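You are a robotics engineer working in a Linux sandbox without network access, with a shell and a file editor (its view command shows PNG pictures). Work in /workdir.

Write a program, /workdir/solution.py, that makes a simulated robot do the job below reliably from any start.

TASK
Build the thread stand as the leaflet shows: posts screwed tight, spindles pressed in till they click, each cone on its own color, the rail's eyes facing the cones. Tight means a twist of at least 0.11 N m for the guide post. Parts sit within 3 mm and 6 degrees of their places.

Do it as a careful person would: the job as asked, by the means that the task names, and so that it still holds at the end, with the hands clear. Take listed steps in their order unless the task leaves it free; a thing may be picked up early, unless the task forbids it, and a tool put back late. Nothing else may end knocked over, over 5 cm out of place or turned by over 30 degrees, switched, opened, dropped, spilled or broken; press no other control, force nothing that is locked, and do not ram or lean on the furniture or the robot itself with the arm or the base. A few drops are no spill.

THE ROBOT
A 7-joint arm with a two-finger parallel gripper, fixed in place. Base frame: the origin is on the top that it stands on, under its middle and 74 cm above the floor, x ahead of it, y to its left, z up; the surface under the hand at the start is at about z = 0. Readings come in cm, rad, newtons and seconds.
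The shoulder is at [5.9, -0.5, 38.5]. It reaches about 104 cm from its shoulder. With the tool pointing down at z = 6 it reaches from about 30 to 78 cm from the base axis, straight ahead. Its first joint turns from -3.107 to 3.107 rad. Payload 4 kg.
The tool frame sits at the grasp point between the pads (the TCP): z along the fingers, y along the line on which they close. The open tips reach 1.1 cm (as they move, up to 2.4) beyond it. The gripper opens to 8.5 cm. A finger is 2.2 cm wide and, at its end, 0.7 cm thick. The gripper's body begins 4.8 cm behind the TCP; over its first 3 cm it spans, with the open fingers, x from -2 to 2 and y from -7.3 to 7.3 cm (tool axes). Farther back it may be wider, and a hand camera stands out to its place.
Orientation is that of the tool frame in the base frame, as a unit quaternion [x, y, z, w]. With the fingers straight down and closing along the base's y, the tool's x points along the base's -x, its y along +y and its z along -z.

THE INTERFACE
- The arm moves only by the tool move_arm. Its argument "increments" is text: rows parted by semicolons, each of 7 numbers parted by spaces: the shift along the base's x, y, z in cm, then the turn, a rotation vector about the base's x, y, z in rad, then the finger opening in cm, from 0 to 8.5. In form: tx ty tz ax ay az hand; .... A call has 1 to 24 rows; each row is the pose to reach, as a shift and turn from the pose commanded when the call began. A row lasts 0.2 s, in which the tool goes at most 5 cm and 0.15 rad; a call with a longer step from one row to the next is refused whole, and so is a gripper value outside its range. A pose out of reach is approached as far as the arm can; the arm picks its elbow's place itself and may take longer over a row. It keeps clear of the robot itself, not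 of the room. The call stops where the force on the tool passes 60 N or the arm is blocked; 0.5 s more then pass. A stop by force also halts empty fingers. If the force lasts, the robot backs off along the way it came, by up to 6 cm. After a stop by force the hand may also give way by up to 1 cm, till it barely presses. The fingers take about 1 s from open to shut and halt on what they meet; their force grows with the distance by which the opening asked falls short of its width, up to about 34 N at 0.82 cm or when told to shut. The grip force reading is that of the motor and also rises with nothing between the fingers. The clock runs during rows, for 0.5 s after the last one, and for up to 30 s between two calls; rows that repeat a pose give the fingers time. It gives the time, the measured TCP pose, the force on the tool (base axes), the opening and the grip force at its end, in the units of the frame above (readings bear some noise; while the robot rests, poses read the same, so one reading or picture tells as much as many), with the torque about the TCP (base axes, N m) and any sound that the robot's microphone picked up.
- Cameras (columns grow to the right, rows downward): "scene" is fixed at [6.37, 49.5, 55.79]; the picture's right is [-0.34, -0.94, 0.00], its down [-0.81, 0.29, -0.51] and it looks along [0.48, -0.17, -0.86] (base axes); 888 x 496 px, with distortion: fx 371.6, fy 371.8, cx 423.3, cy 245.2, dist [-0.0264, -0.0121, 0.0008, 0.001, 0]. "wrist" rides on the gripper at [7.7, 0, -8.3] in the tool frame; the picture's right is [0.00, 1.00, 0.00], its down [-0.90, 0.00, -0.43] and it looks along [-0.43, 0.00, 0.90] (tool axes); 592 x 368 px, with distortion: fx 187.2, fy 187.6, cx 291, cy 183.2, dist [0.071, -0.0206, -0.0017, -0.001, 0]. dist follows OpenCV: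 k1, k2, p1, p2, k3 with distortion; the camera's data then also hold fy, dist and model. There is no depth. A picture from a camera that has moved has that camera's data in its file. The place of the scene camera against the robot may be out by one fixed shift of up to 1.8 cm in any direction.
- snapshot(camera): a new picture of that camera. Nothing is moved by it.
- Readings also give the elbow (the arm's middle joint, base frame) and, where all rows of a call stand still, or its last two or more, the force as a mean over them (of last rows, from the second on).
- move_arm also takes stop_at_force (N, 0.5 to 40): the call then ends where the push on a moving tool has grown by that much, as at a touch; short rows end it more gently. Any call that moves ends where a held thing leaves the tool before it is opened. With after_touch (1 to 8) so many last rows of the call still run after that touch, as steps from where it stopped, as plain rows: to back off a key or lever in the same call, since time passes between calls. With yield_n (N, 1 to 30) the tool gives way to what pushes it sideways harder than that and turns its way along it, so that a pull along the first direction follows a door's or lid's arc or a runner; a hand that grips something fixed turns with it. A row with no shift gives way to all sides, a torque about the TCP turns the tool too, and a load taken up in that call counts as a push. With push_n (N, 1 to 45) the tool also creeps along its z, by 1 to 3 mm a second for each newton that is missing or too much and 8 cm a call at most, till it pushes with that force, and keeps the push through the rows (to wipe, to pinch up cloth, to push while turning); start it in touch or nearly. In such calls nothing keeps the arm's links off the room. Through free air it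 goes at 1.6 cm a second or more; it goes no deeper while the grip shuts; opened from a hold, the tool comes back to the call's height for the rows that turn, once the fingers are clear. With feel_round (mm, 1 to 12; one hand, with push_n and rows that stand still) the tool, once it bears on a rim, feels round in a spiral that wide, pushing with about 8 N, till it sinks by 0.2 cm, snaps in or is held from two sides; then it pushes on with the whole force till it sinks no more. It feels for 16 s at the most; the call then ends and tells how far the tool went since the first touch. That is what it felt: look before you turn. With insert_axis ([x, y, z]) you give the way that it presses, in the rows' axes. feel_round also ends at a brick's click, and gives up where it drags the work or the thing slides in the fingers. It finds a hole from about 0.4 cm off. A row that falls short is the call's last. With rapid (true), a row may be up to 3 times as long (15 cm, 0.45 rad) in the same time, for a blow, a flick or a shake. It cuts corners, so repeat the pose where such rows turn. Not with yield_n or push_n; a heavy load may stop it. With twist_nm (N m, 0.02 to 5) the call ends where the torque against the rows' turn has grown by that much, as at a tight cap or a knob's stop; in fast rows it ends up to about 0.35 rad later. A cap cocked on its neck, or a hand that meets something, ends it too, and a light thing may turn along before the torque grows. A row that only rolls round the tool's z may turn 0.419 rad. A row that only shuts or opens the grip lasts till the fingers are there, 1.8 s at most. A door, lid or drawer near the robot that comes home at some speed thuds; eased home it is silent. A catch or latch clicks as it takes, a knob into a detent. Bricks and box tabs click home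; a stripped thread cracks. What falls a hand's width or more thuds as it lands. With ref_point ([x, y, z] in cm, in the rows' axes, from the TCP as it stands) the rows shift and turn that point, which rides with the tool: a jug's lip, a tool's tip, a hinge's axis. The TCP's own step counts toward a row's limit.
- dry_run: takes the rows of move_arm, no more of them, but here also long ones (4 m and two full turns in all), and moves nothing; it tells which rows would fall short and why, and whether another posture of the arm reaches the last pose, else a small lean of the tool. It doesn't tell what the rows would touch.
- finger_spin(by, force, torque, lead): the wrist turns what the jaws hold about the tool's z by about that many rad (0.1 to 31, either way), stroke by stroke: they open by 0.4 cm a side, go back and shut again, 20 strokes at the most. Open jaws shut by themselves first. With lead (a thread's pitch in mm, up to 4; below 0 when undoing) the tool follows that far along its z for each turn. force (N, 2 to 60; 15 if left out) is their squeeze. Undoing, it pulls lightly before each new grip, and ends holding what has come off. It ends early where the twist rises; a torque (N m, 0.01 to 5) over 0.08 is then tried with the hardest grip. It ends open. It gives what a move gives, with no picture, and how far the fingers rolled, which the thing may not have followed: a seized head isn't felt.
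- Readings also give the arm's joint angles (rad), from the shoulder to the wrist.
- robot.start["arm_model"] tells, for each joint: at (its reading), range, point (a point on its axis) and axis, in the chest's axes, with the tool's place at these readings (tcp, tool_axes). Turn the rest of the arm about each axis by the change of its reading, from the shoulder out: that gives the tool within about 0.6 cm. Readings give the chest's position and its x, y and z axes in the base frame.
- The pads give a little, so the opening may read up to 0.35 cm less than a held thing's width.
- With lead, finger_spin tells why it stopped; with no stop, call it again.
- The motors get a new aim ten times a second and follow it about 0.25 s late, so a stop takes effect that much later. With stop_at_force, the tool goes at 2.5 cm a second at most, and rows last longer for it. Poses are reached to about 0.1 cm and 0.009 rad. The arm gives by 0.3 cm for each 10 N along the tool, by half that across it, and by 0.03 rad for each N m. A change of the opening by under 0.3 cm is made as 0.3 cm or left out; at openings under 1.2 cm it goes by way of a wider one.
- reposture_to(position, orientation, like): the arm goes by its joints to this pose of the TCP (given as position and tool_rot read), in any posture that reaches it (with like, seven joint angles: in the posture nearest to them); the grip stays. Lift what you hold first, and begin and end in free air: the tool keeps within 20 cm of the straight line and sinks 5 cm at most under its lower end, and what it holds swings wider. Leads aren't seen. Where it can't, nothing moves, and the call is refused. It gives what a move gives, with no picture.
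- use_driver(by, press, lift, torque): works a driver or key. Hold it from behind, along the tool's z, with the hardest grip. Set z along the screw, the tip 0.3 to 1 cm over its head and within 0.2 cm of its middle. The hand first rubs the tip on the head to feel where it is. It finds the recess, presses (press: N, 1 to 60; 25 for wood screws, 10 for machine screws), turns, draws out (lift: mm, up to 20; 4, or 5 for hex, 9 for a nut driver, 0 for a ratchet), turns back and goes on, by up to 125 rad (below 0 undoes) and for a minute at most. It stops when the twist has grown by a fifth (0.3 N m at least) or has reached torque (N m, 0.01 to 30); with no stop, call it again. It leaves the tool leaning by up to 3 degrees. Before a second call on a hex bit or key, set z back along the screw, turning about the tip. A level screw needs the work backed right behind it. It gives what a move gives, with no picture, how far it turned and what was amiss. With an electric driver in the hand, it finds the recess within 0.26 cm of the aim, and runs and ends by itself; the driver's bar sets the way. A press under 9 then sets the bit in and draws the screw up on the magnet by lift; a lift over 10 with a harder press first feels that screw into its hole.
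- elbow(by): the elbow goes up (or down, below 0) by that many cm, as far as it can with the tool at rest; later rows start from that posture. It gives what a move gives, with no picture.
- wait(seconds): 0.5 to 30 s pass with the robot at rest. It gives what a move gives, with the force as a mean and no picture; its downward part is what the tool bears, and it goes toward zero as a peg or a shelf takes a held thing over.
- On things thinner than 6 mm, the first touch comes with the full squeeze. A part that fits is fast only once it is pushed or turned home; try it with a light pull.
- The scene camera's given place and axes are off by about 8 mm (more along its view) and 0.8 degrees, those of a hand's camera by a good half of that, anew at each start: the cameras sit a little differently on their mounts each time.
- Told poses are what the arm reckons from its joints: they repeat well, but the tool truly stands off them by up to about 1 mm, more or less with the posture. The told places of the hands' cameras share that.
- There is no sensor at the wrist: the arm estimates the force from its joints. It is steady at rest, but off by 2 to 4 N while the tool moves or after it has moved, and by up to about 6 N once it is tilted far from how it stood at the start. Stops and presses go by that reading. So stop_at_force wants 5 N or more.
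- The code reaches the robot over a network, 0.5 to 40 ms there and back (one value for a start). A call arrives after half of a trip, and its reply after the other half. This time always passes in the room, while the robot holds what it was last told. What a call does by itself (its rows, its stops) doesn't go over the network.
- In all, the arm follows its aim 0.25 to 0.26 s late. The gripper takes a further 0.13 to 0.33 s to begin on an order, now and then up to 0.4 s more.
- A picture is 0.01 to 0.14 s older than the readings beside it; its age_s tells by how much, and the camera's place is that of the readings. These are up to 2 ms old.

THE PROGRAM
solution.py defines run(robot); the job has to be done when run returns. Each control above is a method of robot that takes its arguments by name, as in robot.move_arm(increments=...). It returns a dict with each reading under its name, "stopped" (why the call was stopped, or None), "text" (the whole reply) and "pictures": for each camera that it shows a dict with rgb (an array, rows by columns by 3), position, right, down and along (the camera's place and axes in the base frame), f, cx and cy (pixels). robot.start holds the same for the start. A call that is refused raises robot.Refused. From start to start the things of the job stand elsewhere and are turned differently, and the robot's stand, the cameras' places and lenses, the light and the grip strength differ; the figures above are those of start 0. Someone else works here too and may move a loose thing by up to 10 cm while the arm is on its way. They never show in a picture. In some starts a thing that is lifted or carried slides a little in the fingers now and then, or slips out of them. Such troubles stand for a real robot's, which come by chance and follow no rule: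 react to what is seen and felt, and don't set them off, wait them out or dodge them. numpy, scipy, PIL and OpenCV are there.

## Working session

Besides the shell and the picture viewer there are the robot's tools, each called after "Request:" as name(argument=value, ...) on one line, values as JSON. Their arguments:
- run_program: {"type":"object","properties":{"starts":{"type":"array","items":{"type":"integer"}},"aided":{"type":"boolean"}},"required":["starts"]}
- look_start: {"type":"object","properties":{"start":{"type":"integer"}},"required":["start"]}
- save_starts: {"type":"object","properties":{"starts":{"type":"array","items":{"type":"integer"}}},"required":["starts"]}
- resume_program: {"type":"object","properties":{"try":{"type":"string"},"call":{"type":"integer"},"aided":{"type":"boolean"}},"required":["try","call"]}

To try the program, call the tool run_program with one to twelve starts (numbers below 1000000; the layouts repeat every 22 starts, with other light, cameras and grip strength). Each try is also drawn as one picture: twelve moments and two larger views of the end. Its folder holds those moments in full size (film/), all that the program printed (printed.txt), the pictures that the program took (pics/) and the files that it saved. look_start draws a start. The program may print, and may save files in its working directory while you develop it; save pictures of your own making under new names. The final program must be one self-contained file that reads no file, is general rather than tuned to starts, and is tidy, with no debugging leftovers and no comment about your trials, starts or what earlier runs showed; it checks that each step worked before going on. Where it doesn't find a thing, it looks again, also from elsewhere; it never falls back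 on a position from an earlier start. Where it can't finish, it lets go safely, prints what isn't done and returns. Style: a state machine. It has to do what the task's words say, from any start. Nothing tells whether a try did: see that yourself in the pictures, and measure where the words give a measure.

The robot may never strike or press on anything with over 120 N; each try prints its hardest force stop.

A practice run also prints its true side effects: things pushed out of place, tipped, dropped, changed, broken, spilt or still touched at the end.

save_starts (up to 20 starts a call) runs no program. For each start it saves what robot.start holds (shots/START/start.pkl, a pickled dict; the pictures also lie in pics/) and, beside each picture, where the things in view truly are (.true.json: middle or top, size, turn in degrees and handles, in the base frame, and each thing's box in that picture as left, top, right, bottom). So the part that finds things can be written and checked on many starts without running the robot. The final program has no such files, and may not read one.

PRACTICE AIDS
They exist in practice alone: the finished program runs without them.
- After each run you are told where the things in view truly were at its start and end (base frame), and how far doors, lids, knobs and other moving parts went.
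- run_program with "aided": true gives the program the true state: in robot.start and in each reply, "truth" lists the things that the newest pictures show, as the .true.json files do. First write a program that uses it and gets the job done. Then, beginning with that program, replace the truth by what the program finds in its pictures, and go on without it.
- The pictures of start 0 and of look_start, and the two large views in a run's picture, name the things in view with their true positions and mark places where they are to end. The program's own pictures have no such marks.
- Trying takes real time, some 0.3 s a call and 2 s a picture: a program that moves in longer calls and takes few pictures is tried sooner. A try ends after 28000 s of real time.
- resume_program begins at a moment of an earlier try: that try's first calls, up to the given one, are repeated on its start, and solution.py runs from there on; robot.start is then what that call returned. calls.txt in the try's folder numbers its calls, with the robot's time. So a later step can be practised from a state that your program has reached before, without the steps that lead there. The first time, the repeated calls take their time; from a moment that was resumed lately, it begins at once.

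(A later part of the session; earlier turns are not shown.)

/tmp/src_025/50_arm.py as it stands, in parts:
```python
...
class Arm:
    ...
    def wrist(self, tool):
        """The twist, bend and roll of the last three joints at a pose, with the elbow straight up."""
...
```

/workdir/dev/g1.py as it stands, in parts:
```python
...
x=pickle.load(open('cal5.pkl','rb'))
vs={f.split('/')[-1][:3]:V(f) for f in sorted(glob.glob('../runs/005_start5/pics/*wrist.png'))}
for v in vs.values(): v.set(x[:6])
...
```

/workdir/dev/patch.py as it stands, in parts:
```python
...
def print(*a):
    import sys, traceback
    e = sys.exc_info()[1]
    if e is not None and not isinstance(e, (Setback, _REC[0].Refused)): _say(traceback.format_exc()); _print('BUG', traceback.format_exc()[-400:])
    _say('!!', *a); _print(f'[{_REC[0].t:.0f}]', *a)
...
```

Request:
run_program(starts=[101,102,103,104,105,106,107,108,109,110,111,112], aided=false)

```text
start 101: the program ran to its end; ended at 599 s after 242 calls; force stops 0; side effects: none; picture: runs/025_start101/film.png
truly, at the start (base frame, cm): thread stand base middle [43.2, 41.0, 3.2], turned 136.0 degrees; quilting cone middle [18.2, 71.0, 6.0], turned -179.0 degrees; quilting cone middle [33.1, 80.9, 6.0], turned 64.0 degrees; quilting cone middle [46.5, 53.4, 6.0], turned -153.0 degrees; thread guide rail middle [60.4, 42.8, 2.0], turned -39.0 degrees; round pincushion middle [24.4, 75.7, 3.4], turned 141.0 degrees; cone spindle middle [68.4, 31.0, 5.6], turned -44.0 degrees; cone spindle middle [63.2, 25.6, 5.6], turned -44.0 degrees; cone spindle middle [58.0, 20.3, 5.6], turned -44.0 degrees; guide post middle [70.7, 20.4, 9.3], turned -44.0 degrees; guide post middle [64.4, 14.0, 9.3], turned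 -44.0 degrees; thread stand leaflet middle [25.0, 19.9, 13.3], turned 131.0 degrees; thread stand project board middle [46.4, 44.2, 1.4], turned 136.0 degrees
truly, at the end (base frame, cm): thread stand base middle [43.2, 41.0, 3.2], turned 136.0 degrees; quilting cone middle [53.1, 34.7, 8.6], turned -149.0 degrees; quilting cone middle [47.4, 40.5, 8.6], turned -25.0 degrees; quilting cone middle [41.5, 46.2, 8.6], turned -153.0 degrees; thread guide rail middle [43.1, 36.1, 19.1], turned 136.0 degrees; round pincushion middle [35.5, 51.4, 6.0], turned 96.0 degrees; guide post middle [35.1, 42.6, 11.9], turned 1.0 degrees; guide post middle [49.7, 28.3, 11.9], turned -29.0 degrees; thread stand project board middle [46.4, 44.2, 1.4], turned 136.0 degrees; thread stand leaflet middle [25.0, 19.9, 13.3], turned 131.0 degrees
The thread stand is built.

start 102: the program ran to its end; ended at 622 s after 267 calls; force stops 0; side effects: none; picture: runs/025_start102/film.png
truly, at the start (base frame, cm): thread stand base middle [40.9, 36.8, 3.2], turned 129.0 degrees; quilting cone middle [15.0, 64.5, 6.0], turned -73.0 degrees; quilting cone middle [24.5, 55.9, 6.0], turned 168.0 degrees; quilting cone middle [18.8, 82.3, 6.0], turned 24.0 degrees; thread guide rail middle [49.6, 51.0, 2.0], turned 135.0 degrees; round pincushion middle [22.7, 68.0, 3.4], turned -128.0 degrees; cone spindle middle [63.2, 29.3, 5.6], turned -45.0 degrees; cone spindle middle [57.9, 24.0, 5.6], turned -45.0 degrees; cone spindle middle [52.5, 18.8, 5.6], turned -45.0 degrees; guide post middle [65.2, 18.7, 9.3], turned -45.0 degrees; guide post middle [58.8, 12.3, 9.3], turned -45.0 degrees; thread stand leaflet middle [13.6, 22.0, 13.3], turned 136.0 degrees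; thread stand project board middle [41.4, 42.9, 1.4], turned 135.0 degrees
truly, at the end (base frame, cm): thread stand base middle [40.9, 36.8, 3.2], turned 129.0 degrees; quilting cone middle [50.1, 29.5, 8.6], turned -118.0 degrees; quilting cone middle [44.9, 35.9, 8.6], turned 123.0 degrees; quilting cone middle [39.8, 42.3, 8.6], turned 81.0 degrees; thread guide rail middle [40.3, 32.1, 19.1], turned 129.0 degrees; round pincushion middle [34.4, 48.0, 6.0], turned -143.0 degrees; guide post middle [33.1, 39.3, 11.9], turned 0.0 degrees; guide post middle [45.9, 23.5, 11.9], turned -27.0 degrees; thread stand project board middle [41.4, 42.9, 1.4], turned 135.0 degrees; thread stand leaflet middle [13.6, 22.0, 13.3], turned 136.0 degrees
carry: the blue cone slipped out of the fingers
The thread stand is built.

start 103: the program ran to its end; ended at 650 s after 288 calls; force stops 0; side effects: none; picture: runs/025_start103/film.png
truly, at the start (base frame, cm): thread stand base middle [46.1, 40.0, 3.2], turned 122.0 degrees; quilting cone middle [30.5, 66.2, 6.0], turned -156.0 degrees; quilting cone middle [19.6, 48.0, 6.0], turned -173.0 degrees; quilting cone middle [34.0, 80.7, 6.0], turned -126.0 degrees; thread guide rail middle [49.5, 61.6, 2.0], turned -46.0 degrees; round pincushion middle [13.3, 63.6, 3.4], turned -163.0 degrees; cone spindle middle [67.5, 30.8, 5.6], turned -45.0 degrees; cone spindle middle [62.2, 25.5, 5.6], turned -45.0 degrees; cone spindle middle [56.9, 20.2, 5.6], turned -45.0 degrees; guide post middle [69.6, 20.2, 9.3], turned -45.0 degrees; guide post middle [63.3, 13.8, 9.3], turned -45.0 degrees; red cloth weight middle [30.0, -17.7, 5.0], turned -45.0 degrees; folded baby t-shirt middle [27.7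, -20.0, 3.0], turned -44.0 degrees; folded baby t-shirt middle [28.1, -20.4, 1.0], turned -46.0 degrees; blue cloth weight middle [24.9, -22.8, 5.0], turned -45.0 degrees
truly, at the end (base frame, cm): thread stand base middle [46.1, 40.0, 3.2], turned 122.0 degrees; quilting cone middle [54.3, 31.7, 8.6], turned 174.0 degrees; quilting cone middle [50.0, 38.6, 8.6], turned 142.0 degrees; quilting cone middle [45.4, 45.6, 8.6], turned -81.0 degrees; thread guide rail middle [45.0, 35.4, 19.1], turned 122.0 degrees; round pincushion middle [40.9, 52.0, 6.0], turned 168.0 degrees; cone spindle middle [54.4, 31.7, 6.8], turned -30.0 degrees; guide post middle [38.6, 43.5, 11.9], turned 0.0 degrees; guide post middle [49.5, 26.2, 11.9], turned -29.0 degrees; thread stand project board middle [45.6, 44.2, 1.4], turned 135.0 degrees; thread stand leaflet middle [16.8, 26.9, 13.3], turned 134.0 degrees
the rail is not seen where it was
The thread stand is built.

start 104: the program ran to its end; ended at 690 s after 322 calls; force stops 0; side effects: none; picture: runs/025_start104/film.png
truly, at the start (base frame, cm): thread stand base middle [37.7, 40.2, 3.2], turned 135.0 degrees; quilting cone middle [16.2, 77.4, 6.0], turned -70.0 degrees; quilting cone middle [33.9, 60.4, 6.0], turned 36.0 degrees; quilting cone middle [10.0, 59.6, 6.0], turned -8.0 degrees; thread guide rail middle [40.5, 66.7, 2.0], turned 137.0 degrees; round pincushion middle [21.8, 57.8, 3.4], turned -76.0 degrees; cone spindle middle [62.8, 29.9, 5.6], turned -45.0 degrees; cone spindle middle [57.5, 24.6, 5.6], turned -45.0 degrees; cone spindle middle [52.2, 19.3, 5.6], turned -45.0 degrees; guide post middle [64.9, 19.3, 9.3], turned -45.0 degrees; guide post middle [58.6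, 12.9, 9.3], turned -45.0 degrees; thread stand project board middle [40.9, 43.4, 1.4], turned 135.0 degrees; thread stand leaflet middle [16.7, 20.7, 13.3], turned 136.0 degrees
truly, at the end (base frame, cm): thread stand base middle [37.7, 40.2, 3.2], turned 135.0 degrees; quilting cone middle [47.6, 33.8, 8.6], turned 170.0 degrees; quilting cone middle [41.8, 39.6, 8.6], turned 33.0 degrees; quilting cone middle [36.0, 45.3, 8.6], turned -38.0 degrees; thread guide rail middle [37.7, 35.4, 19.1], turned 135.0 degrees; round pincushion middle [30.1, 50.6, 6.0], turned -76.0 degrees; cone spindle middle [47.6, 33.8, 6.8], turned -30.0 degrees; guide post middle [29.7, 41.9, 11.9], turned 0.0 degrees; guide post middle [44.1, 27.4, 11.9], turned -27.0 degrees; thread stand project board middle [40.9, 43.4, 1.4], turned 135.0 degrees; thread stand leaflet middle [16.7, 20.7, 13.3], turned 136.0 degrees
the pink cone is not in its seat
carry: the yellow cone slipped out of the fingers
The thread stand is built.

start 105: the program ran to its end; ended at 696 s after 304 calls; force stops 0; side effects: none; picture: runs/025_start105/film.png
truly, at the start (base frame, cm): thread stand base middle [43.3, 37.1, 3.2], turned 148.0 degrees; quilting cone middle [28.9, 74.8, 6.0], turned 70.0 degrees; quilting cone middle [17.1, 53.5, 6.0], turned -26.0 degrees; quilting cone middle [42.3, 69.7, 6.0], turned -125.0 degrees; thread guide rail middle [61.3, 49.3, 2.0], turned 150.0 degrees; round pincushion middle [14.5, 80.6, 2.2], turned -133.0 degrees; cone spindle middle [67.5, 30.8, 5.6], turned -45.0 degrees; cone spindle middle [62.2, 25.5, 5.6], turned -45.0 degrees; cone spindle middle [56.9, 20.2, 5.6], turned -45.0 degrees; guide post middle [69.6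, 20.2, 9.3], turned -45.0 degrees; guide post middle [63.3, 13.8, 9.3], turned -45.0 degrees; thread stand leaflet middle [18.4, 23.3, 13.3], turned 139.0 degrees; thread stand project board middle [45.6, 44.2, 1.4], turned 135.0 degrees
truly, at the end (base frame, cm): thread stand base middle [43.3, 37.1, 3.2], turned 148.0 degrees; quilting cone middle [54.4, 33.0, 8.6], turned -35.0 degrees; quilting cone middle [47.4, 37.4, 8.6], turned -56.0 degrees; quilting cone middle [40.3, 41.8, 8.6], turned -50.0 degrees; thread guide rail middle [44.3, 32.4, 19.1], turned 148.0 degrees; round pincushion middle [33.5, 45.6, 6.0], turned 49.0 degrees; guide post middle [35.0, 37.0, 11.9], turned -15.0 degrees; guide post middle [52.3, 26.1, 11.9], turned -30.0 degrees; thread stand project board middle [45.6, 44.2, 1.4], turned 135.0 degrees; thread stand leaflet middle [18.4, 23.3, 13.3], turned 139.0 degrees
grip: the fingers closed on 0.0 cm, not on the rail
The thread stand is built.

start 106: the program ran to its end; ended at 652 s after 275 calls; force stops 0; side effects: none; picture: runs/025_start106/film.png
truly, at the start (base frame, cm): thread stand base middle [45.9, 38.4, 3.2], turned 136.0 degrees; quilting cone middle [55.3, 57.7, 6.0], turned 137.0 degrees; quilting cone middle [17.3, 58.5, 6.0], turned 115.0 degrees; quilting cone middle [43.1, 68.6, 6.0], turned -152.0 degrees; thread guide rail middle [44.7, 22.3, 2.0], turned -46.0 degrees; round pincushion middle [43.2, 58.0, 3.4], turned -133.0 degrees; cone spindle middle [71.2, 28.6, 5.6], turned -44.0 degrees; cone spindle middle [66.0, 23.2, 5.6], turned -44.0 degrees; cone spindle middle [60.7, 17.8, 5.6], turned -44.0 degrees; guide post middle [73.5, 18.0, 9.3], turned -44.0 degrees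; guide post middle [67.2, 11.5, 9.3], turned -44.0 degrees; thread stand leaflet middle [21.3, 24.6, 13.3], turned 136.0 degrees
truly, at the end (base frame, cm): thread stand base middle [45.9, 38.4, 3.2], turned 136.0 degrees; quilting cone middle [55.9, 32.2, 8.6], turned 62.0 degrees; quilting cone middle [49.9, 37.9, 8.6], turned 85.0 degrees; quilting cone middle [44.1, 43.6, 8.6], turned -93.0 degrees; thread guide rail middle [45.9, 33.6, 19.1], turned 136.0 degrees; round pincushion middle [38.0, 48.7, 6.0], turned -133.0 degrees; guide post middle [37.8, 39.9, 11.9], turned 1.0 degrees; guide post middle [52.5, 25.8, 11.9], turned -27.0 degrees; thread stand project board middle [49.0, 41.6, 1.4], turned 136.0 degrees; thread stand leaflet middle [21.3, 24.6, 13.3], turned 136.0 degrees
The thread stand is built.

start 107: the program ran to its end; ended at 653 s after 281 calls; force stops 0; side effects: none; picture: runs/025_start107/film.png
truly, at the start (base frame, cm): thread stand base middle [35.6, 42.9, 3.2], turned 118.0 degrees; quilting cone middle [28.5, 77.2, 6.0], turned -116.0 degrees; quilting cone middle [9.3, 50.9, 6.0], turned -102.0 degrees; quilting cone middle [12.1, 73.8, 6.0], turned -177.0 degrees; thread guide rail middle [39.7, 63.7, 2.0], turned -29.0 degrees; round pincushion middle [16.8, 67.5, 3.4], turned 21.0 degrees; cone spindle middle [56.9, 34.3, 5.6], turned -45.0 degrees; cone spindle middle [51.6, 29.0, 5.6], turned -45.0 degrees; cone spindle middle [46.3, 23.7, 5.6], turned -45.0 degrees; guide post middle [59.0, 23.7, 9.3], turned -45.0 degrees; guide post middle [52.7, 17.3, 9.3], turned -45.0 degrees; red cloth weight middle [19.4, -14.2, 5.0], turned -45.0 degrees; dress form middle [47.4, -40.3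, 42.4], turned to -0.0 degrees (shut 0.0, open 360.0)
truly, at the end (base frame, cm): thread stand base middle [35.6, 42.9, 3.2], turned 118.0 degrees; quilting cone middle [43.2, 33.9, 8.6], turned -56.0 degrees; quilting cone middle [39.3, 41.1, 8.6], turned -132.0 degrees; quilting cone middle [35.5, 48.3, 8.6], turned -162.0 degrees; thread guide rail middle [34.1, 38.3, 19.1], turned 118.0 degrees; round pincushion middle [31.3, 55.1, 6.0], turned 6.0 degrees; cone spindle middle [43.2, 33.9, 6.8], turned -30.0 degrees; guide post middle [28.4, 46.8, 11.9], turned 4.0 degrees; guide post middle [38.0, 28.8, 11.9], turned -29.0 degrees; thread stand project board middle [35.0, 47.7, 1.4], turned 135.0 degrees; thread stand leaflet middle [10.0, 23.7, 13.3], turned 138.0 degrees
truly, parts that move: dress form turns from 0 (shut) to 360 (open) degrees: -0 at the start, -0 to -0 on the way, -0 at the end
the rail is not seen where it was
The thread stand is built.

start 108: the program ran to its end; ended at 656 s after 280 calls; force stops 0; side effects: none; picture: runs/025_start108/film.png
truly, at the start (base frame, cm): thread stand base middle [41.9, 41.8, 3.2], turned 135.0 degrees; quilting cone middle [42.5, 69.3, 6.0], turned 120.0 degrees; quilting cone middle [14.3, 65.5, 6.0], turned 42.0 degrees; quilting cone middle [17.1, 54.7, 6.0], turned 176.0 degrees; thread guide rail middle [61.7, 43.7, 2.0], turned -45.0 degrees; round pincushion middle [21.5, 77.4, 3.4], turned -137.0 degrees; cone spindle middle [67.0, 31.6, 5.6], turned -45.0 degrees; cone spindle middle [61.7, 26.3, 5.6], turned -45.0 degrees; cone spindle middle [56.4, 21.0, 5.6], turned -45.0 degrees; guide post middle [69.1, 21.0, 9.3], turned -45.0 degrees; guide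 post middle [62.8, 14.6, 9.3], turned -45.0 degrees; thread stand leaflet middle [20.2, 20.6, 13.3], turned 130.0 degrees; thread stand project board middle [45.0, 45.0, 1.4], turned 135.0 degrees
truly, at the end (base frame, cm): thread stand base middle [41.7, 41.6, 3.2], turned 136.0 degrees; quilting cone middle [51.7, 35.3, 8.6], turned 30.0 degrees; quilting cone middle [45.7, 41.1, 8.6], turned 13.0 degrees; quilting cone middle [39.9, 46.9, 8.6], turned 146.0 degrees; thread guide rail middle [41.6, 36.9, 19.1], turned 136.0 degrees; round pincushion middle [33.9, 51.9, 6.0], turned 149.0 degrees; guide post middle [33.6, 43.2, 11.9], turned -11.0 degrees; guide post middle [48.2, 29.0, 11.9], turned -28.0 degrees; thread stand project board middle [45.0, 45.0, 1.4], turned 135.0 degrees; thread stand leaflet middle [20.2, 20.6, 13.3], turned 130.0 degrees
carry: the guide post slipped out of the fingers
The thread stand is built.

start 109: the program ran to its end; ended at 627 s after 262 calls; force stops 0; side effects: none; picture: runs/025_start109/film.png
truly, at the start (base frame, cm): thread stand base middle [31.8, 44.6, 3.2], turned 135.0 degrees; quilting cone middle [23.4, 82.0, 6.0], turned 144.0 degrees; quilting cone middle [5.7, 64.7, 6.0], turned 71.0 degrees; quilting cone middle [13.1, 71.7, 6.0], turned -51.0 degrees; thread guide rail middle [44.6, 53.8, 2.0], turned -30.0 degrees; round pincushion middle [28.8, 66.7, 3.4], turned 88.0 degrees; cone spindle middle [56.9, 34.3, 5.6], turned -45.0 degrees; cone spindle middle [51.6, 29.0, 5.6], turned -45.0 degrees; cone spindle middle [46.3, 23.7, 5.6], turned -45.0 degrees; guide post middle [59.0, 23.7, 9.3], turned -45.0 degrees; guide post middle [52.7, 17.3, 9.3], turned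 -45.0 degrees; thread stand leaflet middle [15.3, 20.6, 13.3], turned 134.0 degrees; thread stand project board middle [35.0, 47.7, 1.4], turned 135.0 degrees
truly, at the end (base frame, cm): thread stand base middle [31.8, 44.6, 3.2], turned 135.0 degrees; quilting cone middle [41.7, 38.1, 8.6], turned -156.0 degrees; quilting cone middle [35.8, 43.9, 8.6], turned 26.0 degrees; quilting cone middle [30.0, 49.7, 8.6], turned -80.0 degrees; thread guide rail middle [31.8, 39.8, 19.1], turned 135.0 degrees; round pincushion middle [24.1, 55.0, 6.0], turned 70.0 degrees; cone spindle middle [35.9, 44.0, 6.8], turned -16.0 degrees; guide post middle [23.7, 46.2, 11.9], turned 0.0 degrees; guide post middle [38.2, 31.8, 11.9], turned -14.0 degrees; thread stand project board middle [35.0, 47.7, 1.4], turned 135.0 degrees; thread stand leaflet middle [15.3, 20.6, 13.3], turned 134.0 degrees
the pincushion is not seen where it was
The thread stand is built.

start 110: the program ran to its end; ended at 655 s after 275 calls; force stops 0; side effects: none; picture: runs/025_start110/film.png
truly, at the start (base frame, cm): thread stand base middle [35.4, 42.1, 3.2], turned -37.0 degrees; quilting cone middle [33.7, 74.4, 6.0], turned -74.0 degrees; quilting cone middle [13.0, 56.8, 6.0], turned 27.0 degrees; quilting cone middle [7.6, 66.3, 6.0], turned 170.0 degrees; thread guide rail middle [57.1, 48.8, 2.0], turned -81.0 degrees; round pincushion middle [13.6, 75.7, 3.4], turned -57.0 degrees; cone spindle middle [63.4, 36.7, 5.6], turned -44.0 degrees; cone spindle middle [58.2, 31.2, 5.6], turned -44.0 degrees; cone spindle middle [53.1, 25.8, 5.6], turned -44.0 degrees; guide post middle [65.8, 26.1, 9.3], turned -44.0 degrees; guide post middle [59.6, 19.6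, 9.3], turned -44.0 degrees; thread stand leaflet middle [14.3, 29.1, 13.3], turned 132.0 degrees; thread stand project board middle [41.2, 49.6, 1.4], turned 136.0 degrees
truly, at the end (base frame, cm): thread stand base middle [35.4, 42.1, 3.2], turned -37.0 degrees; quilting cone middle [24.7, 46.9, 8.6], turned -63.0 degrees; quilting cone middle [31.2, 42.0, 8.6], turned 13.0 degrees; quilting cone middle [37.8, 37.2, 8.6], turned 126.0 degrees; thread guide rail middle [34.8, 46.8, 19.1], turned -36.0 degrees; round pincushion middle [44.6, 32.8, 6.0], turned -146.0 degrees; cone spindle middle [24.7, 46.9, 6.8], turned 1.0 degrees; guide post middle [43.6, 41.6, 11.9], turned -13.0 degrees; guide post middle [27.2, 53.7, 11.9], turned 2.0 degrees; thread stand leaflet middle [14.3, 29.1, 13.3], turned 132.0 degrees; thread stand project board middle [41.2, 49.6, 1.4], turned 136.0 degrees
the spindle has slid in the fingers
the pink cone is not seen where it was
carry: the pink cone slipped out of the fingers
The thread stand is built.

start 111: the program ran to its end; ended at 826 s after 389 calls; force stops 0; side effects: none; picture: runs/025_start111/film.png
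truly, at the start (base frame, cm): thread stand base middle [37.4, 40.5, 3.2], turned 135.0 degrees; quilting cone middle [1.7, 77.0, 2.2], turned 31.0 degrees; quilting cone middle [9.7, 60.2, 6.0], turned -157.0 degrees; quilting cone middle [32.9, 73.3, 6.0], turned 85.0 degrees; thread guide rail middle [48.7, 51.9, 2.0], turned 135.0 degrees; round pincushion middle [20.2, 80.4, 3.4], turned 100.0 degrees; cone spindle middle [62.5, 30.4, 5.6], turned -45.0 degrees; cone spindle middle [57.3, 25.1, 5.6], turned -45.0 degrees; cone spindle middle [52.0, 19.7, 5.6], turned -45.0 degrees; guide post middle [64.7, 19.8, 9.3], turned -45.0 degrees; guide post middle [58.4, 13.4, 9.3], turned -45.0 degrees; thread stand project board middle [40.6, 43.7, 1.4], turned 135.0 degrees; thread stand leaflet middle [12.2, 23.1, 13.3], turned 125.0 degrees
truly, at the end (base frame, cm): thread stand base middle [37.4, 40.5, 3.2], turned 135.0 degrees; quilting cone middle [47.4, 34.1, 8.6], turned -93.0 degrees; quilting cone middle [41.4, 40.0, 8.6], turned 169.0 degrees; quilting cone middle [35.7, 45.8, 8.6], turned 129.0 degrees; thread guide rail middle [37.3, 35.7, 19.1], turned 135.0 degrees; round pincushion middle [29.7, 51.0, 6.0], turned 25.0 degrees; guide post middle [29.3, 42.2, 11.9], turned 1.0 degrees; thread stand project board middle [40.6, 43.7, 1.4], turned 135.0 degrees; thread stand leaflet middle [12.2, 23.1, 13.3], turned 125.0 degrees
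the guide post has slid in the fingers
carry: the guide post slipped out of the fingers
carry: the spindle slipped out of the fingers
lift: the spindle slipped out of the fingers
The thread stand is built.

start 112: the program ran to its end; ended at 708 s after 298 calls; force stops 0; side effects: none; picture: runs/025_start112/film.png
truly, at the start (base frame, cm): thread stand base middle [48.3, 36.3, 3.2], turned 134.0 degrees; quilting cone middle [30.8, 57.1, 6.0], turned 16.0 degrees; quilting cone middle [49.6, 66.6, 6.0], turned -63.0 degrees; quilting cone middle [40.2, 64.9, 6.0], turned 132.0 degrees; thread guide rail middle [64.2, 40.0, 2.0], turned 115.0 degrees; round pincushion middle [24.1, 79.1, 2.2], turned -130.0 degrees; cone spindle middle [73.3, 25.8, 5.6], turned -46.0 degrees; cone spindle middle [68.0, 20.6, 5.6], turned -46.0 degrees; cone spindle middle [62.6, 15.3, 5.6], turned -46.0 degrees; guide post middle [75.3, 15.2, 9.3], turned -46.0 degrees; guide post middle [68.9, 8.9, 9.3], turned -46.0 degrees; thread stand leaflet middle [26.3, 19.6, 13.3], turned 133.0 degrees; thread stand project board middle [51.5, 39.5, 1.4], turned 134.0 degrees
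truly, at the end (base frame, cm): thread stand base middle [48.3, 36.3, 3.2], turned 134.0 degrees; quilting cone middle [58.0, 29.7, 8.6], turned -14.0 degrees; quilting cone middle [52.4, 35.6, 8.6], turned -93.0 degrees; quilting cone middle [46.7, 41.5, 8.6], turned 162.0 degrees; thread guide rail middle [48.1, 31.5, 19.1], turned 134.0 degrees; round pincushion middle [40.7, 46.8, 6.0], turned 59.0 degrees; guide post middle [40.3, 38.1, 11.9], turned 0.0 degrees; guide post middle [54.5, 23.5, 11.9], turned -29.0 degrees; thread stand project board middle [51.5, 39.5, 1.4], turned 134.0 degrees; thread stand leaflet middle [26.3, 19.6, 13.3], turned 133.0 degrees
The thread stand is built.
```

```bash
cd /workdir && ls runs/025_start111 runs/025_start111/film && tail -5 runs/025_start111/calls.txt | cut -c1-200 && cat dev/ends.py
```

```text
runs/025_start111:
calls.txt
film
film.png
pics
printed.txt
solution.py

runs/025_start111/film:
00_0s.png
01_13s.png
02_56s.png
03_81s.png
04_98s.png
05_116s.png
06_257s.png
07_422s.png
08_499s.png
09_618s.png
10_727s.png
11_826s.png
385 823.6 s move_arm
386 823.6 s snapshot
387 823.7 s dry_run
388 825.6 s move_arm
389 825.6 s snapshot
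"""true end places of the parts against the base: python3 dev/ends.py 019"""
import sys,glob,pickle,numpy as np
np.set_printoptions(suppress=True,precision=2,linewidth=200)
for d in sorted(glob.glob(f'/workdir/runs/{sys.argv[1]}_start*')):
    L=pickle.load(open(d+'/log.pkl','rb'))
    T=[l[2]['truth'] for l in L if l[0]=='snapshot'][-2:]
    T={(t['name'],tuple(t['centre'])):t for tt in T for t in tt}.values()
    posts=[np.array(t['centre']) for t in T if t['name']=='guide post']
    b=[t for t in T if 'base' in t['name']][0]
    cush=[np.array(t['centre']) for t in T if 'pincu' in t['name']][0]
    posts.sort(key=lambda p:-np.linalg.norm(p-cush)); x=(posts[-1]-posts[0])[:2]; x/=np.linalg.norm(x); y=np.array([-x[1],x[0]])
    o=(posts[0]+posts[-1])[:2]/2-7.02*y
    loc=lambda t:np.r_[(np.array(t['centre'][:2])-o)@np.array([x,y]).T,t['centre'][2]]
    out=[]
    for t in sorted(T,key=lambda t:(t['name'],loc(t)[0])):
        p=loc(t)
        if t['name'] in('quilting cone','cone spindle'): p[0]-=8.21*round(p[0]/8.21)
        elif 'pincu' in t['name']: p[:2]-=[16.15,.5]
        elif 'rail' in t['name']: p[1]-=7.02-1.05
        elif 'post' in t['name']: out.append(f"post z{p[2]}"); continue
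        else: continue
        out.append(f"{t['name'].split()[-1][:4]} {p[0]:+.2f} {p[1]:+.2f} z{p[2]:.1f} t{t['tilt']}")
    print(d.split('/')[-1],' | '.join(out))
```

View /workdir/runs/025_start111/film.png

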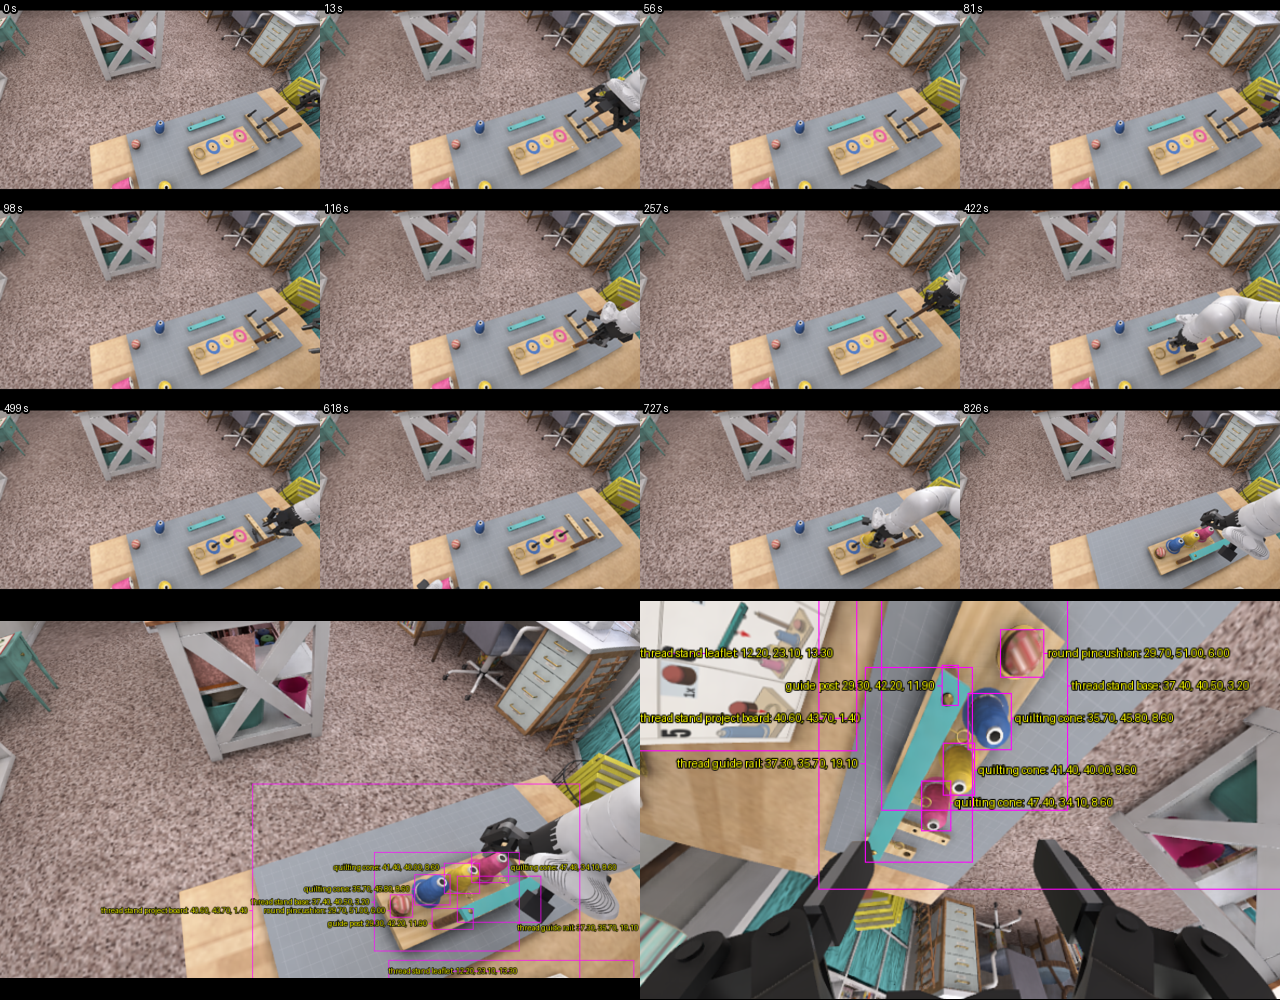

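```bash
cd /workdir && cat runs/025_start111/printed.txt | head; ls runs/025_start111/pics | tail -5; cat > /tmp/ends25.py <<'EOF'
import numpy as np
np.set_printoptions(suppress=True,precision=2,linewidth=200)
# base(x,y,turn), cones, rail(x,y,z,turn), cushion, posts
D={
101:((43.2,41.0,136),[(53.1,34.7,8.6),(47.4,40.5,8.6),(41.5,46.2,8.6)],(43.1,36.1,19.1,136),(35.5,51.4,6.0),[(35.1,42.6,11.9),(49.7,28.3,11.9)]),
102:((40.9,36.8,129),[(50.1,29.5,8.6),(44.9,35.9,8.6),(39.8,42.3,8.6)],(40.3,32.1,19.1,129),(34.4,48.0,6.0),[(33.1,39.3,11.9),(45.9,23.5,11.9)]),
103:((46.1,40.0,122),[(54.3,31.7,8.6),(50.0,38.6,8.6),(45.4,45.6,8.6)],(45.0,35.4,19.1,122),(40.9,52.0,6.0),[(38.6,43.5,11.9),(49.5,26.2,11.9)]),
104:((37.7,40.2,135),[(47.6,33.8,8.6),(41.8,39.6,8.6),(36.0,45.3,8.6)],(37.7,35.4,19.1,135),(30.1,50.6,6.0),[(29.7,41.9,11.9),(44.1,27.4,11.9)]),
105:((43.3,37.1,148),[(54.4,33.0,8.6),(47.4,37.4,8.6),(40.3,41.8,8.6)],(44.3,32.4,19.1,148),(33.5,45.6,6.0),[(35.0,37.0,11.9),(52.3,26.1,11.9)]),
106:((45.9,38.4,136),[(55.9,32.2,8.6),(49.9,37.9,8.6),(44.1,43.6,8.6)],(45.9,33.6,19.1,136),(38.0,48.7,6.0),[(37.8,39.9,11.9),(52.5,25.8,11.9)]),
107:((35.6,42.9,118),[(43.2,33.9,8.6),(39.3,41.1,8.6),(35.5,48.3,8.6)],(34.1,38.3,19.1,118),(31.3,55.1,6.0),[(28.4,46.8,11.9),(38.0,28.8,11.9)]),
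108:((41.7,41.6,136),[(51.7,35.3,8.6),(45.7,41.1,8.6),(39.9,46.9,8.6)],(41.6,36.9,19.1,136),(33.9,51.9,6.0),[(33.6,43.2,11.9),(48.2,29.0,11.9)]),
109:((31.8,44.6,135),[(41.7,38.1,8.6),(35.8,43.9,8.6),(30.0,49.7,8.6)],(31.8,39.8,19.1,135),(24.1,55.0,6.0),[(23.7,46.2,11.9),(38.2,31.8,11.9)]),
110:((35.4,42.1,-37),[(24.7,46.9,8.6),(31.2,42.0,8.6),(37.8,37.2,8.6)],(34.8,46.8,19.1,-36),(44.6,32.8,6.0),[(43.6,41.6,11.9),(27.2,53.7,11.9)]),
111:((37.4,40.5,135),[(47.4,34.1,8.6),(41.4,40.0,8.6),(35.7,45.8,8.6)],(37.3,35.7,19.1,135),(29.7,51.0,6.0),[(29.3,42.2,11.9)]),
112:((48.3,36.3,134),[(58.0,29.7,8.6),(52.4,35.6,8.6),(46.7,41.5,8.6)],(48.1,31.5,19.1,134),(40.7,46.8,6.0),[(40.3,38.1,11.9),(54.5,23.5,11.9)]),
}
rows=[]
for k,(b,c,r,cu,p) in D.items():
    a=np.radians(b[2]); R=np.array([[np.cos(a),-np.sin(a)],[np.sin(a),np.cos(a)]])
    loc=lambda q:(np.array(q[:2])-b[:2])@R
    v=np.r_[[loc(q) for q in c]].ravel(); v=np.r_[v,loc(r),loc(cu)]
    rows.append(v); print(k,v,[loc(q) for q in p])
rows=np.array(rows); print(np.median(rows,0)); print(np.abs(rows-np.median(rows,0)).max(0))
EOF
python3 /tmp/ends25.py; grep -n -E "^(STUDS|SOCKETS|BOARD_MIDDLE|CUP|.*PLACE|[A-Z_, ]+ = )" src/20_shapes.py src/40_scene.py | cut -c1-170 | head -40
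```

```text
the guide post has slid in the fingers
carry: the guide post slipped out of the fingers
carry: the spindle slipped out of the fingers
lift: the spindle slipped out of the fingers
The thread stand is built.
415_wrist.png
419_wrist.json
419_wrist.png
422_wrist.json
422_wrist.png
101 [-11.5   -2.35  -3.37  -2.56   4.84  -2.56  -3.33   3.59  12.76  -2.13] [array([6.94, 4.48]), array([-13.5 ,   4.62])]
102 [-11.46  -2.56  -3.22  -2.54   4.97  -2.61  -3.27   3.42  12.79  -2.  ] [array([6.85, 4.49]), array([-13.48,   4.48])]
103 [-11.38  -2.56  -3.25  -2.57   5.12  -2.37  -3.32   3.37  12.93  -1.95] [array([6.94, 4.51]), array([-13.5 ,   4.43])]
104 [-11.53  -2.47  -3.32  -2.47   4.81  -2.4   -3.39   3.39  12.73  -1.98] [array([6.86, 4.45]), array([-13.58,   4.53])]
105 [-11.59  -2.41  -3.32  -2.43   5.03  -2.4   -3.34   3.46  12.82  -2.02] [array([6.99, 4.48]), array([-13.46,   4.56])]
106 [-11.5   -2.49  -3.22  -2.42   4.91  -2.49  -3.33   3.45  12.84  -1.92] [array([6.87, 4.55]), array([-13.5 ,   4.48])]
107 [-11.51  -2.49  -3.33  -2.42   4.81  -2.45  -3.36   3.48  12.79  -1.93] [array([6.82, 4.53]), array([-13.58,   4.5 ])]
108 [-11.57  -2.41  -3.22  -2.42   4.98  -2.56  -3.19   3.45  12.77  -1.99] [array([6.94, 4.48]), array([-13.43,   4.55])]
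109 [-11.6   -2.4   -3.32  -2.33   4.88  -2.33  -3.39   3.39  12.8   -1.91] [array([6.86, 4.6 ]), array([-13.58,   4.53])]
110 [-11.43  -2.61  -3.29  -2.61   4.87  -2.47  -3.31   3.39  12.94  -1.89] [array([6.85, 4.54]), array([-13.53,   4.33])]
111 [-11.6   -2.55  -3.18  -2.47   4.95  -2.55  -3.32   3.46  12.87  -1.98] [array([6.93, 4.53])]
112 [-11.49  -2.39  -3.35  -2.46   4.85  -2.46  -3.31   3.48  12.83  -1.83] [array([6.85, 4.5 ]), array([-13.51,   4.43])]
[-11.51  -2.48  -3.31  -2.47   4.89  -2.47  -3.33   3.45  12.81  -1.96]
[0.12 0.13 0.12 0.14 0.23 0.14 0.13 0.14 0.14 0.17]
src/20_shapes.py:4:MAT_TOP, HOLDER_TOP, BASE_TOP = 1.3, 2.7, 3.9
src/20_shapes.py:5:MAT_HALF = np.array([44.0, 19.0])  # its y points to the robot's side
src/20_shapes.py:6:LEAFLET_TOP, LEAFLET_LEAN = 27.0, 66 * DEG
src/20_shapes.py:8:BOARD_MIDDLE, BOARD_HALF = np.array([3.3, 2.5]), np.array([16.5, 6.5])
src/20_shapes.py:9:RINGS = {"pink": (-8.21, 0.0), "yellow": (0.0, 0.0), "blue": (8.21, 0.0)}
src/20_shapes.py:10:RING_RADII = (2.1, 3.5)
src/20_shapes.py:11:STUDS = ((-10.21, 7.02), (10.21, 7.02))
src/20_shapes.py:12:STUD_HEIGHT, THREAD = 1.2, 0.4  # the thread takes a post down the last of the way
src/20_shapes.py:13:BRASS_RING, BRASS_RADIUS, BRASS_HEIGHT = (16.15, 0.5), 2.75, 0.8
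src/20_shapes.py:202:POST = Lathe([(0, 0.9, "any"), (1.6, 0.9, "brown"), (14.5, 0.9, "brown"), (14.5, 0.4, "any"), (15.85, 0.4, "any"),
src/20_shapes.py:204:SPINDLE = Lathe([(0, 0.28, "black"), (0.15, 0.4, "black"), (1.3, 0.4, "black"), (1.3, 0.8, "black"),
src/20_shapes.py:206:CUSHION = Lathe([(0, 2.19, "brown"), (2.0, 2.19, "shaded"), (2.0, 1.9, "red"), (2.7, 2.12, "red"), (3.15, 2.05, "red"),
src/20_shapes.py:209:RAIL, BOARD = Bar(), Board()
src/20_shapes.py:210:PALM = Block.between(Pose([0, 0, 0]), [-2, -7.3, -12], [2, 7.3, -4.8])  # in the tool's frame
src/40_scene.py:4:FOUND, CERTAIN = 0.42, 0.6  # figures of measure() from which a part counts as seen, and as plainly seen
src/40_scene.py:5:UNKNOWN_TOP = 21.0  # until the table is surveyed, the hand stays over this height
```

```bash
cd /workdir && cat > dev/endsheet.py <<'EOF'
"""last wrist pictures of a run's tries: python3 dev/endsheet.py 025"""
import sys,glob,cv2,numpy as np
tiles=[]
for d in sorted(glob.glob(f'/workdir/runs/{sys.argv[1]}_start*')):
    f=sorted(glob.glob(d+'/pics/*wrist.png'))[int(sys.argv[2]) if len(sys.argv)>2 else -1]
    im=cv2.imread(f); im=cv2.resize(im[0:290,130:480],None,fx=1.35,fy=1.35,interpolation=cv2.INTER_CUBIC)
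    cv2.putText(im,d.split('start')[-1],(5,22),0,0.8,(0,255,255),2); tiles.append(im)
while len(tiles)%4: tiles.append(tiles[0]*0)
cv2.imwrite('/workdir/v/ends.png',np.vstack([np.hstack(tiles[i:i+4]) for i in range(0,len(tiles),4)]))
EOF
python3 dev/endsheet.py 025 -2 && echo ok
```

```text
ok
```

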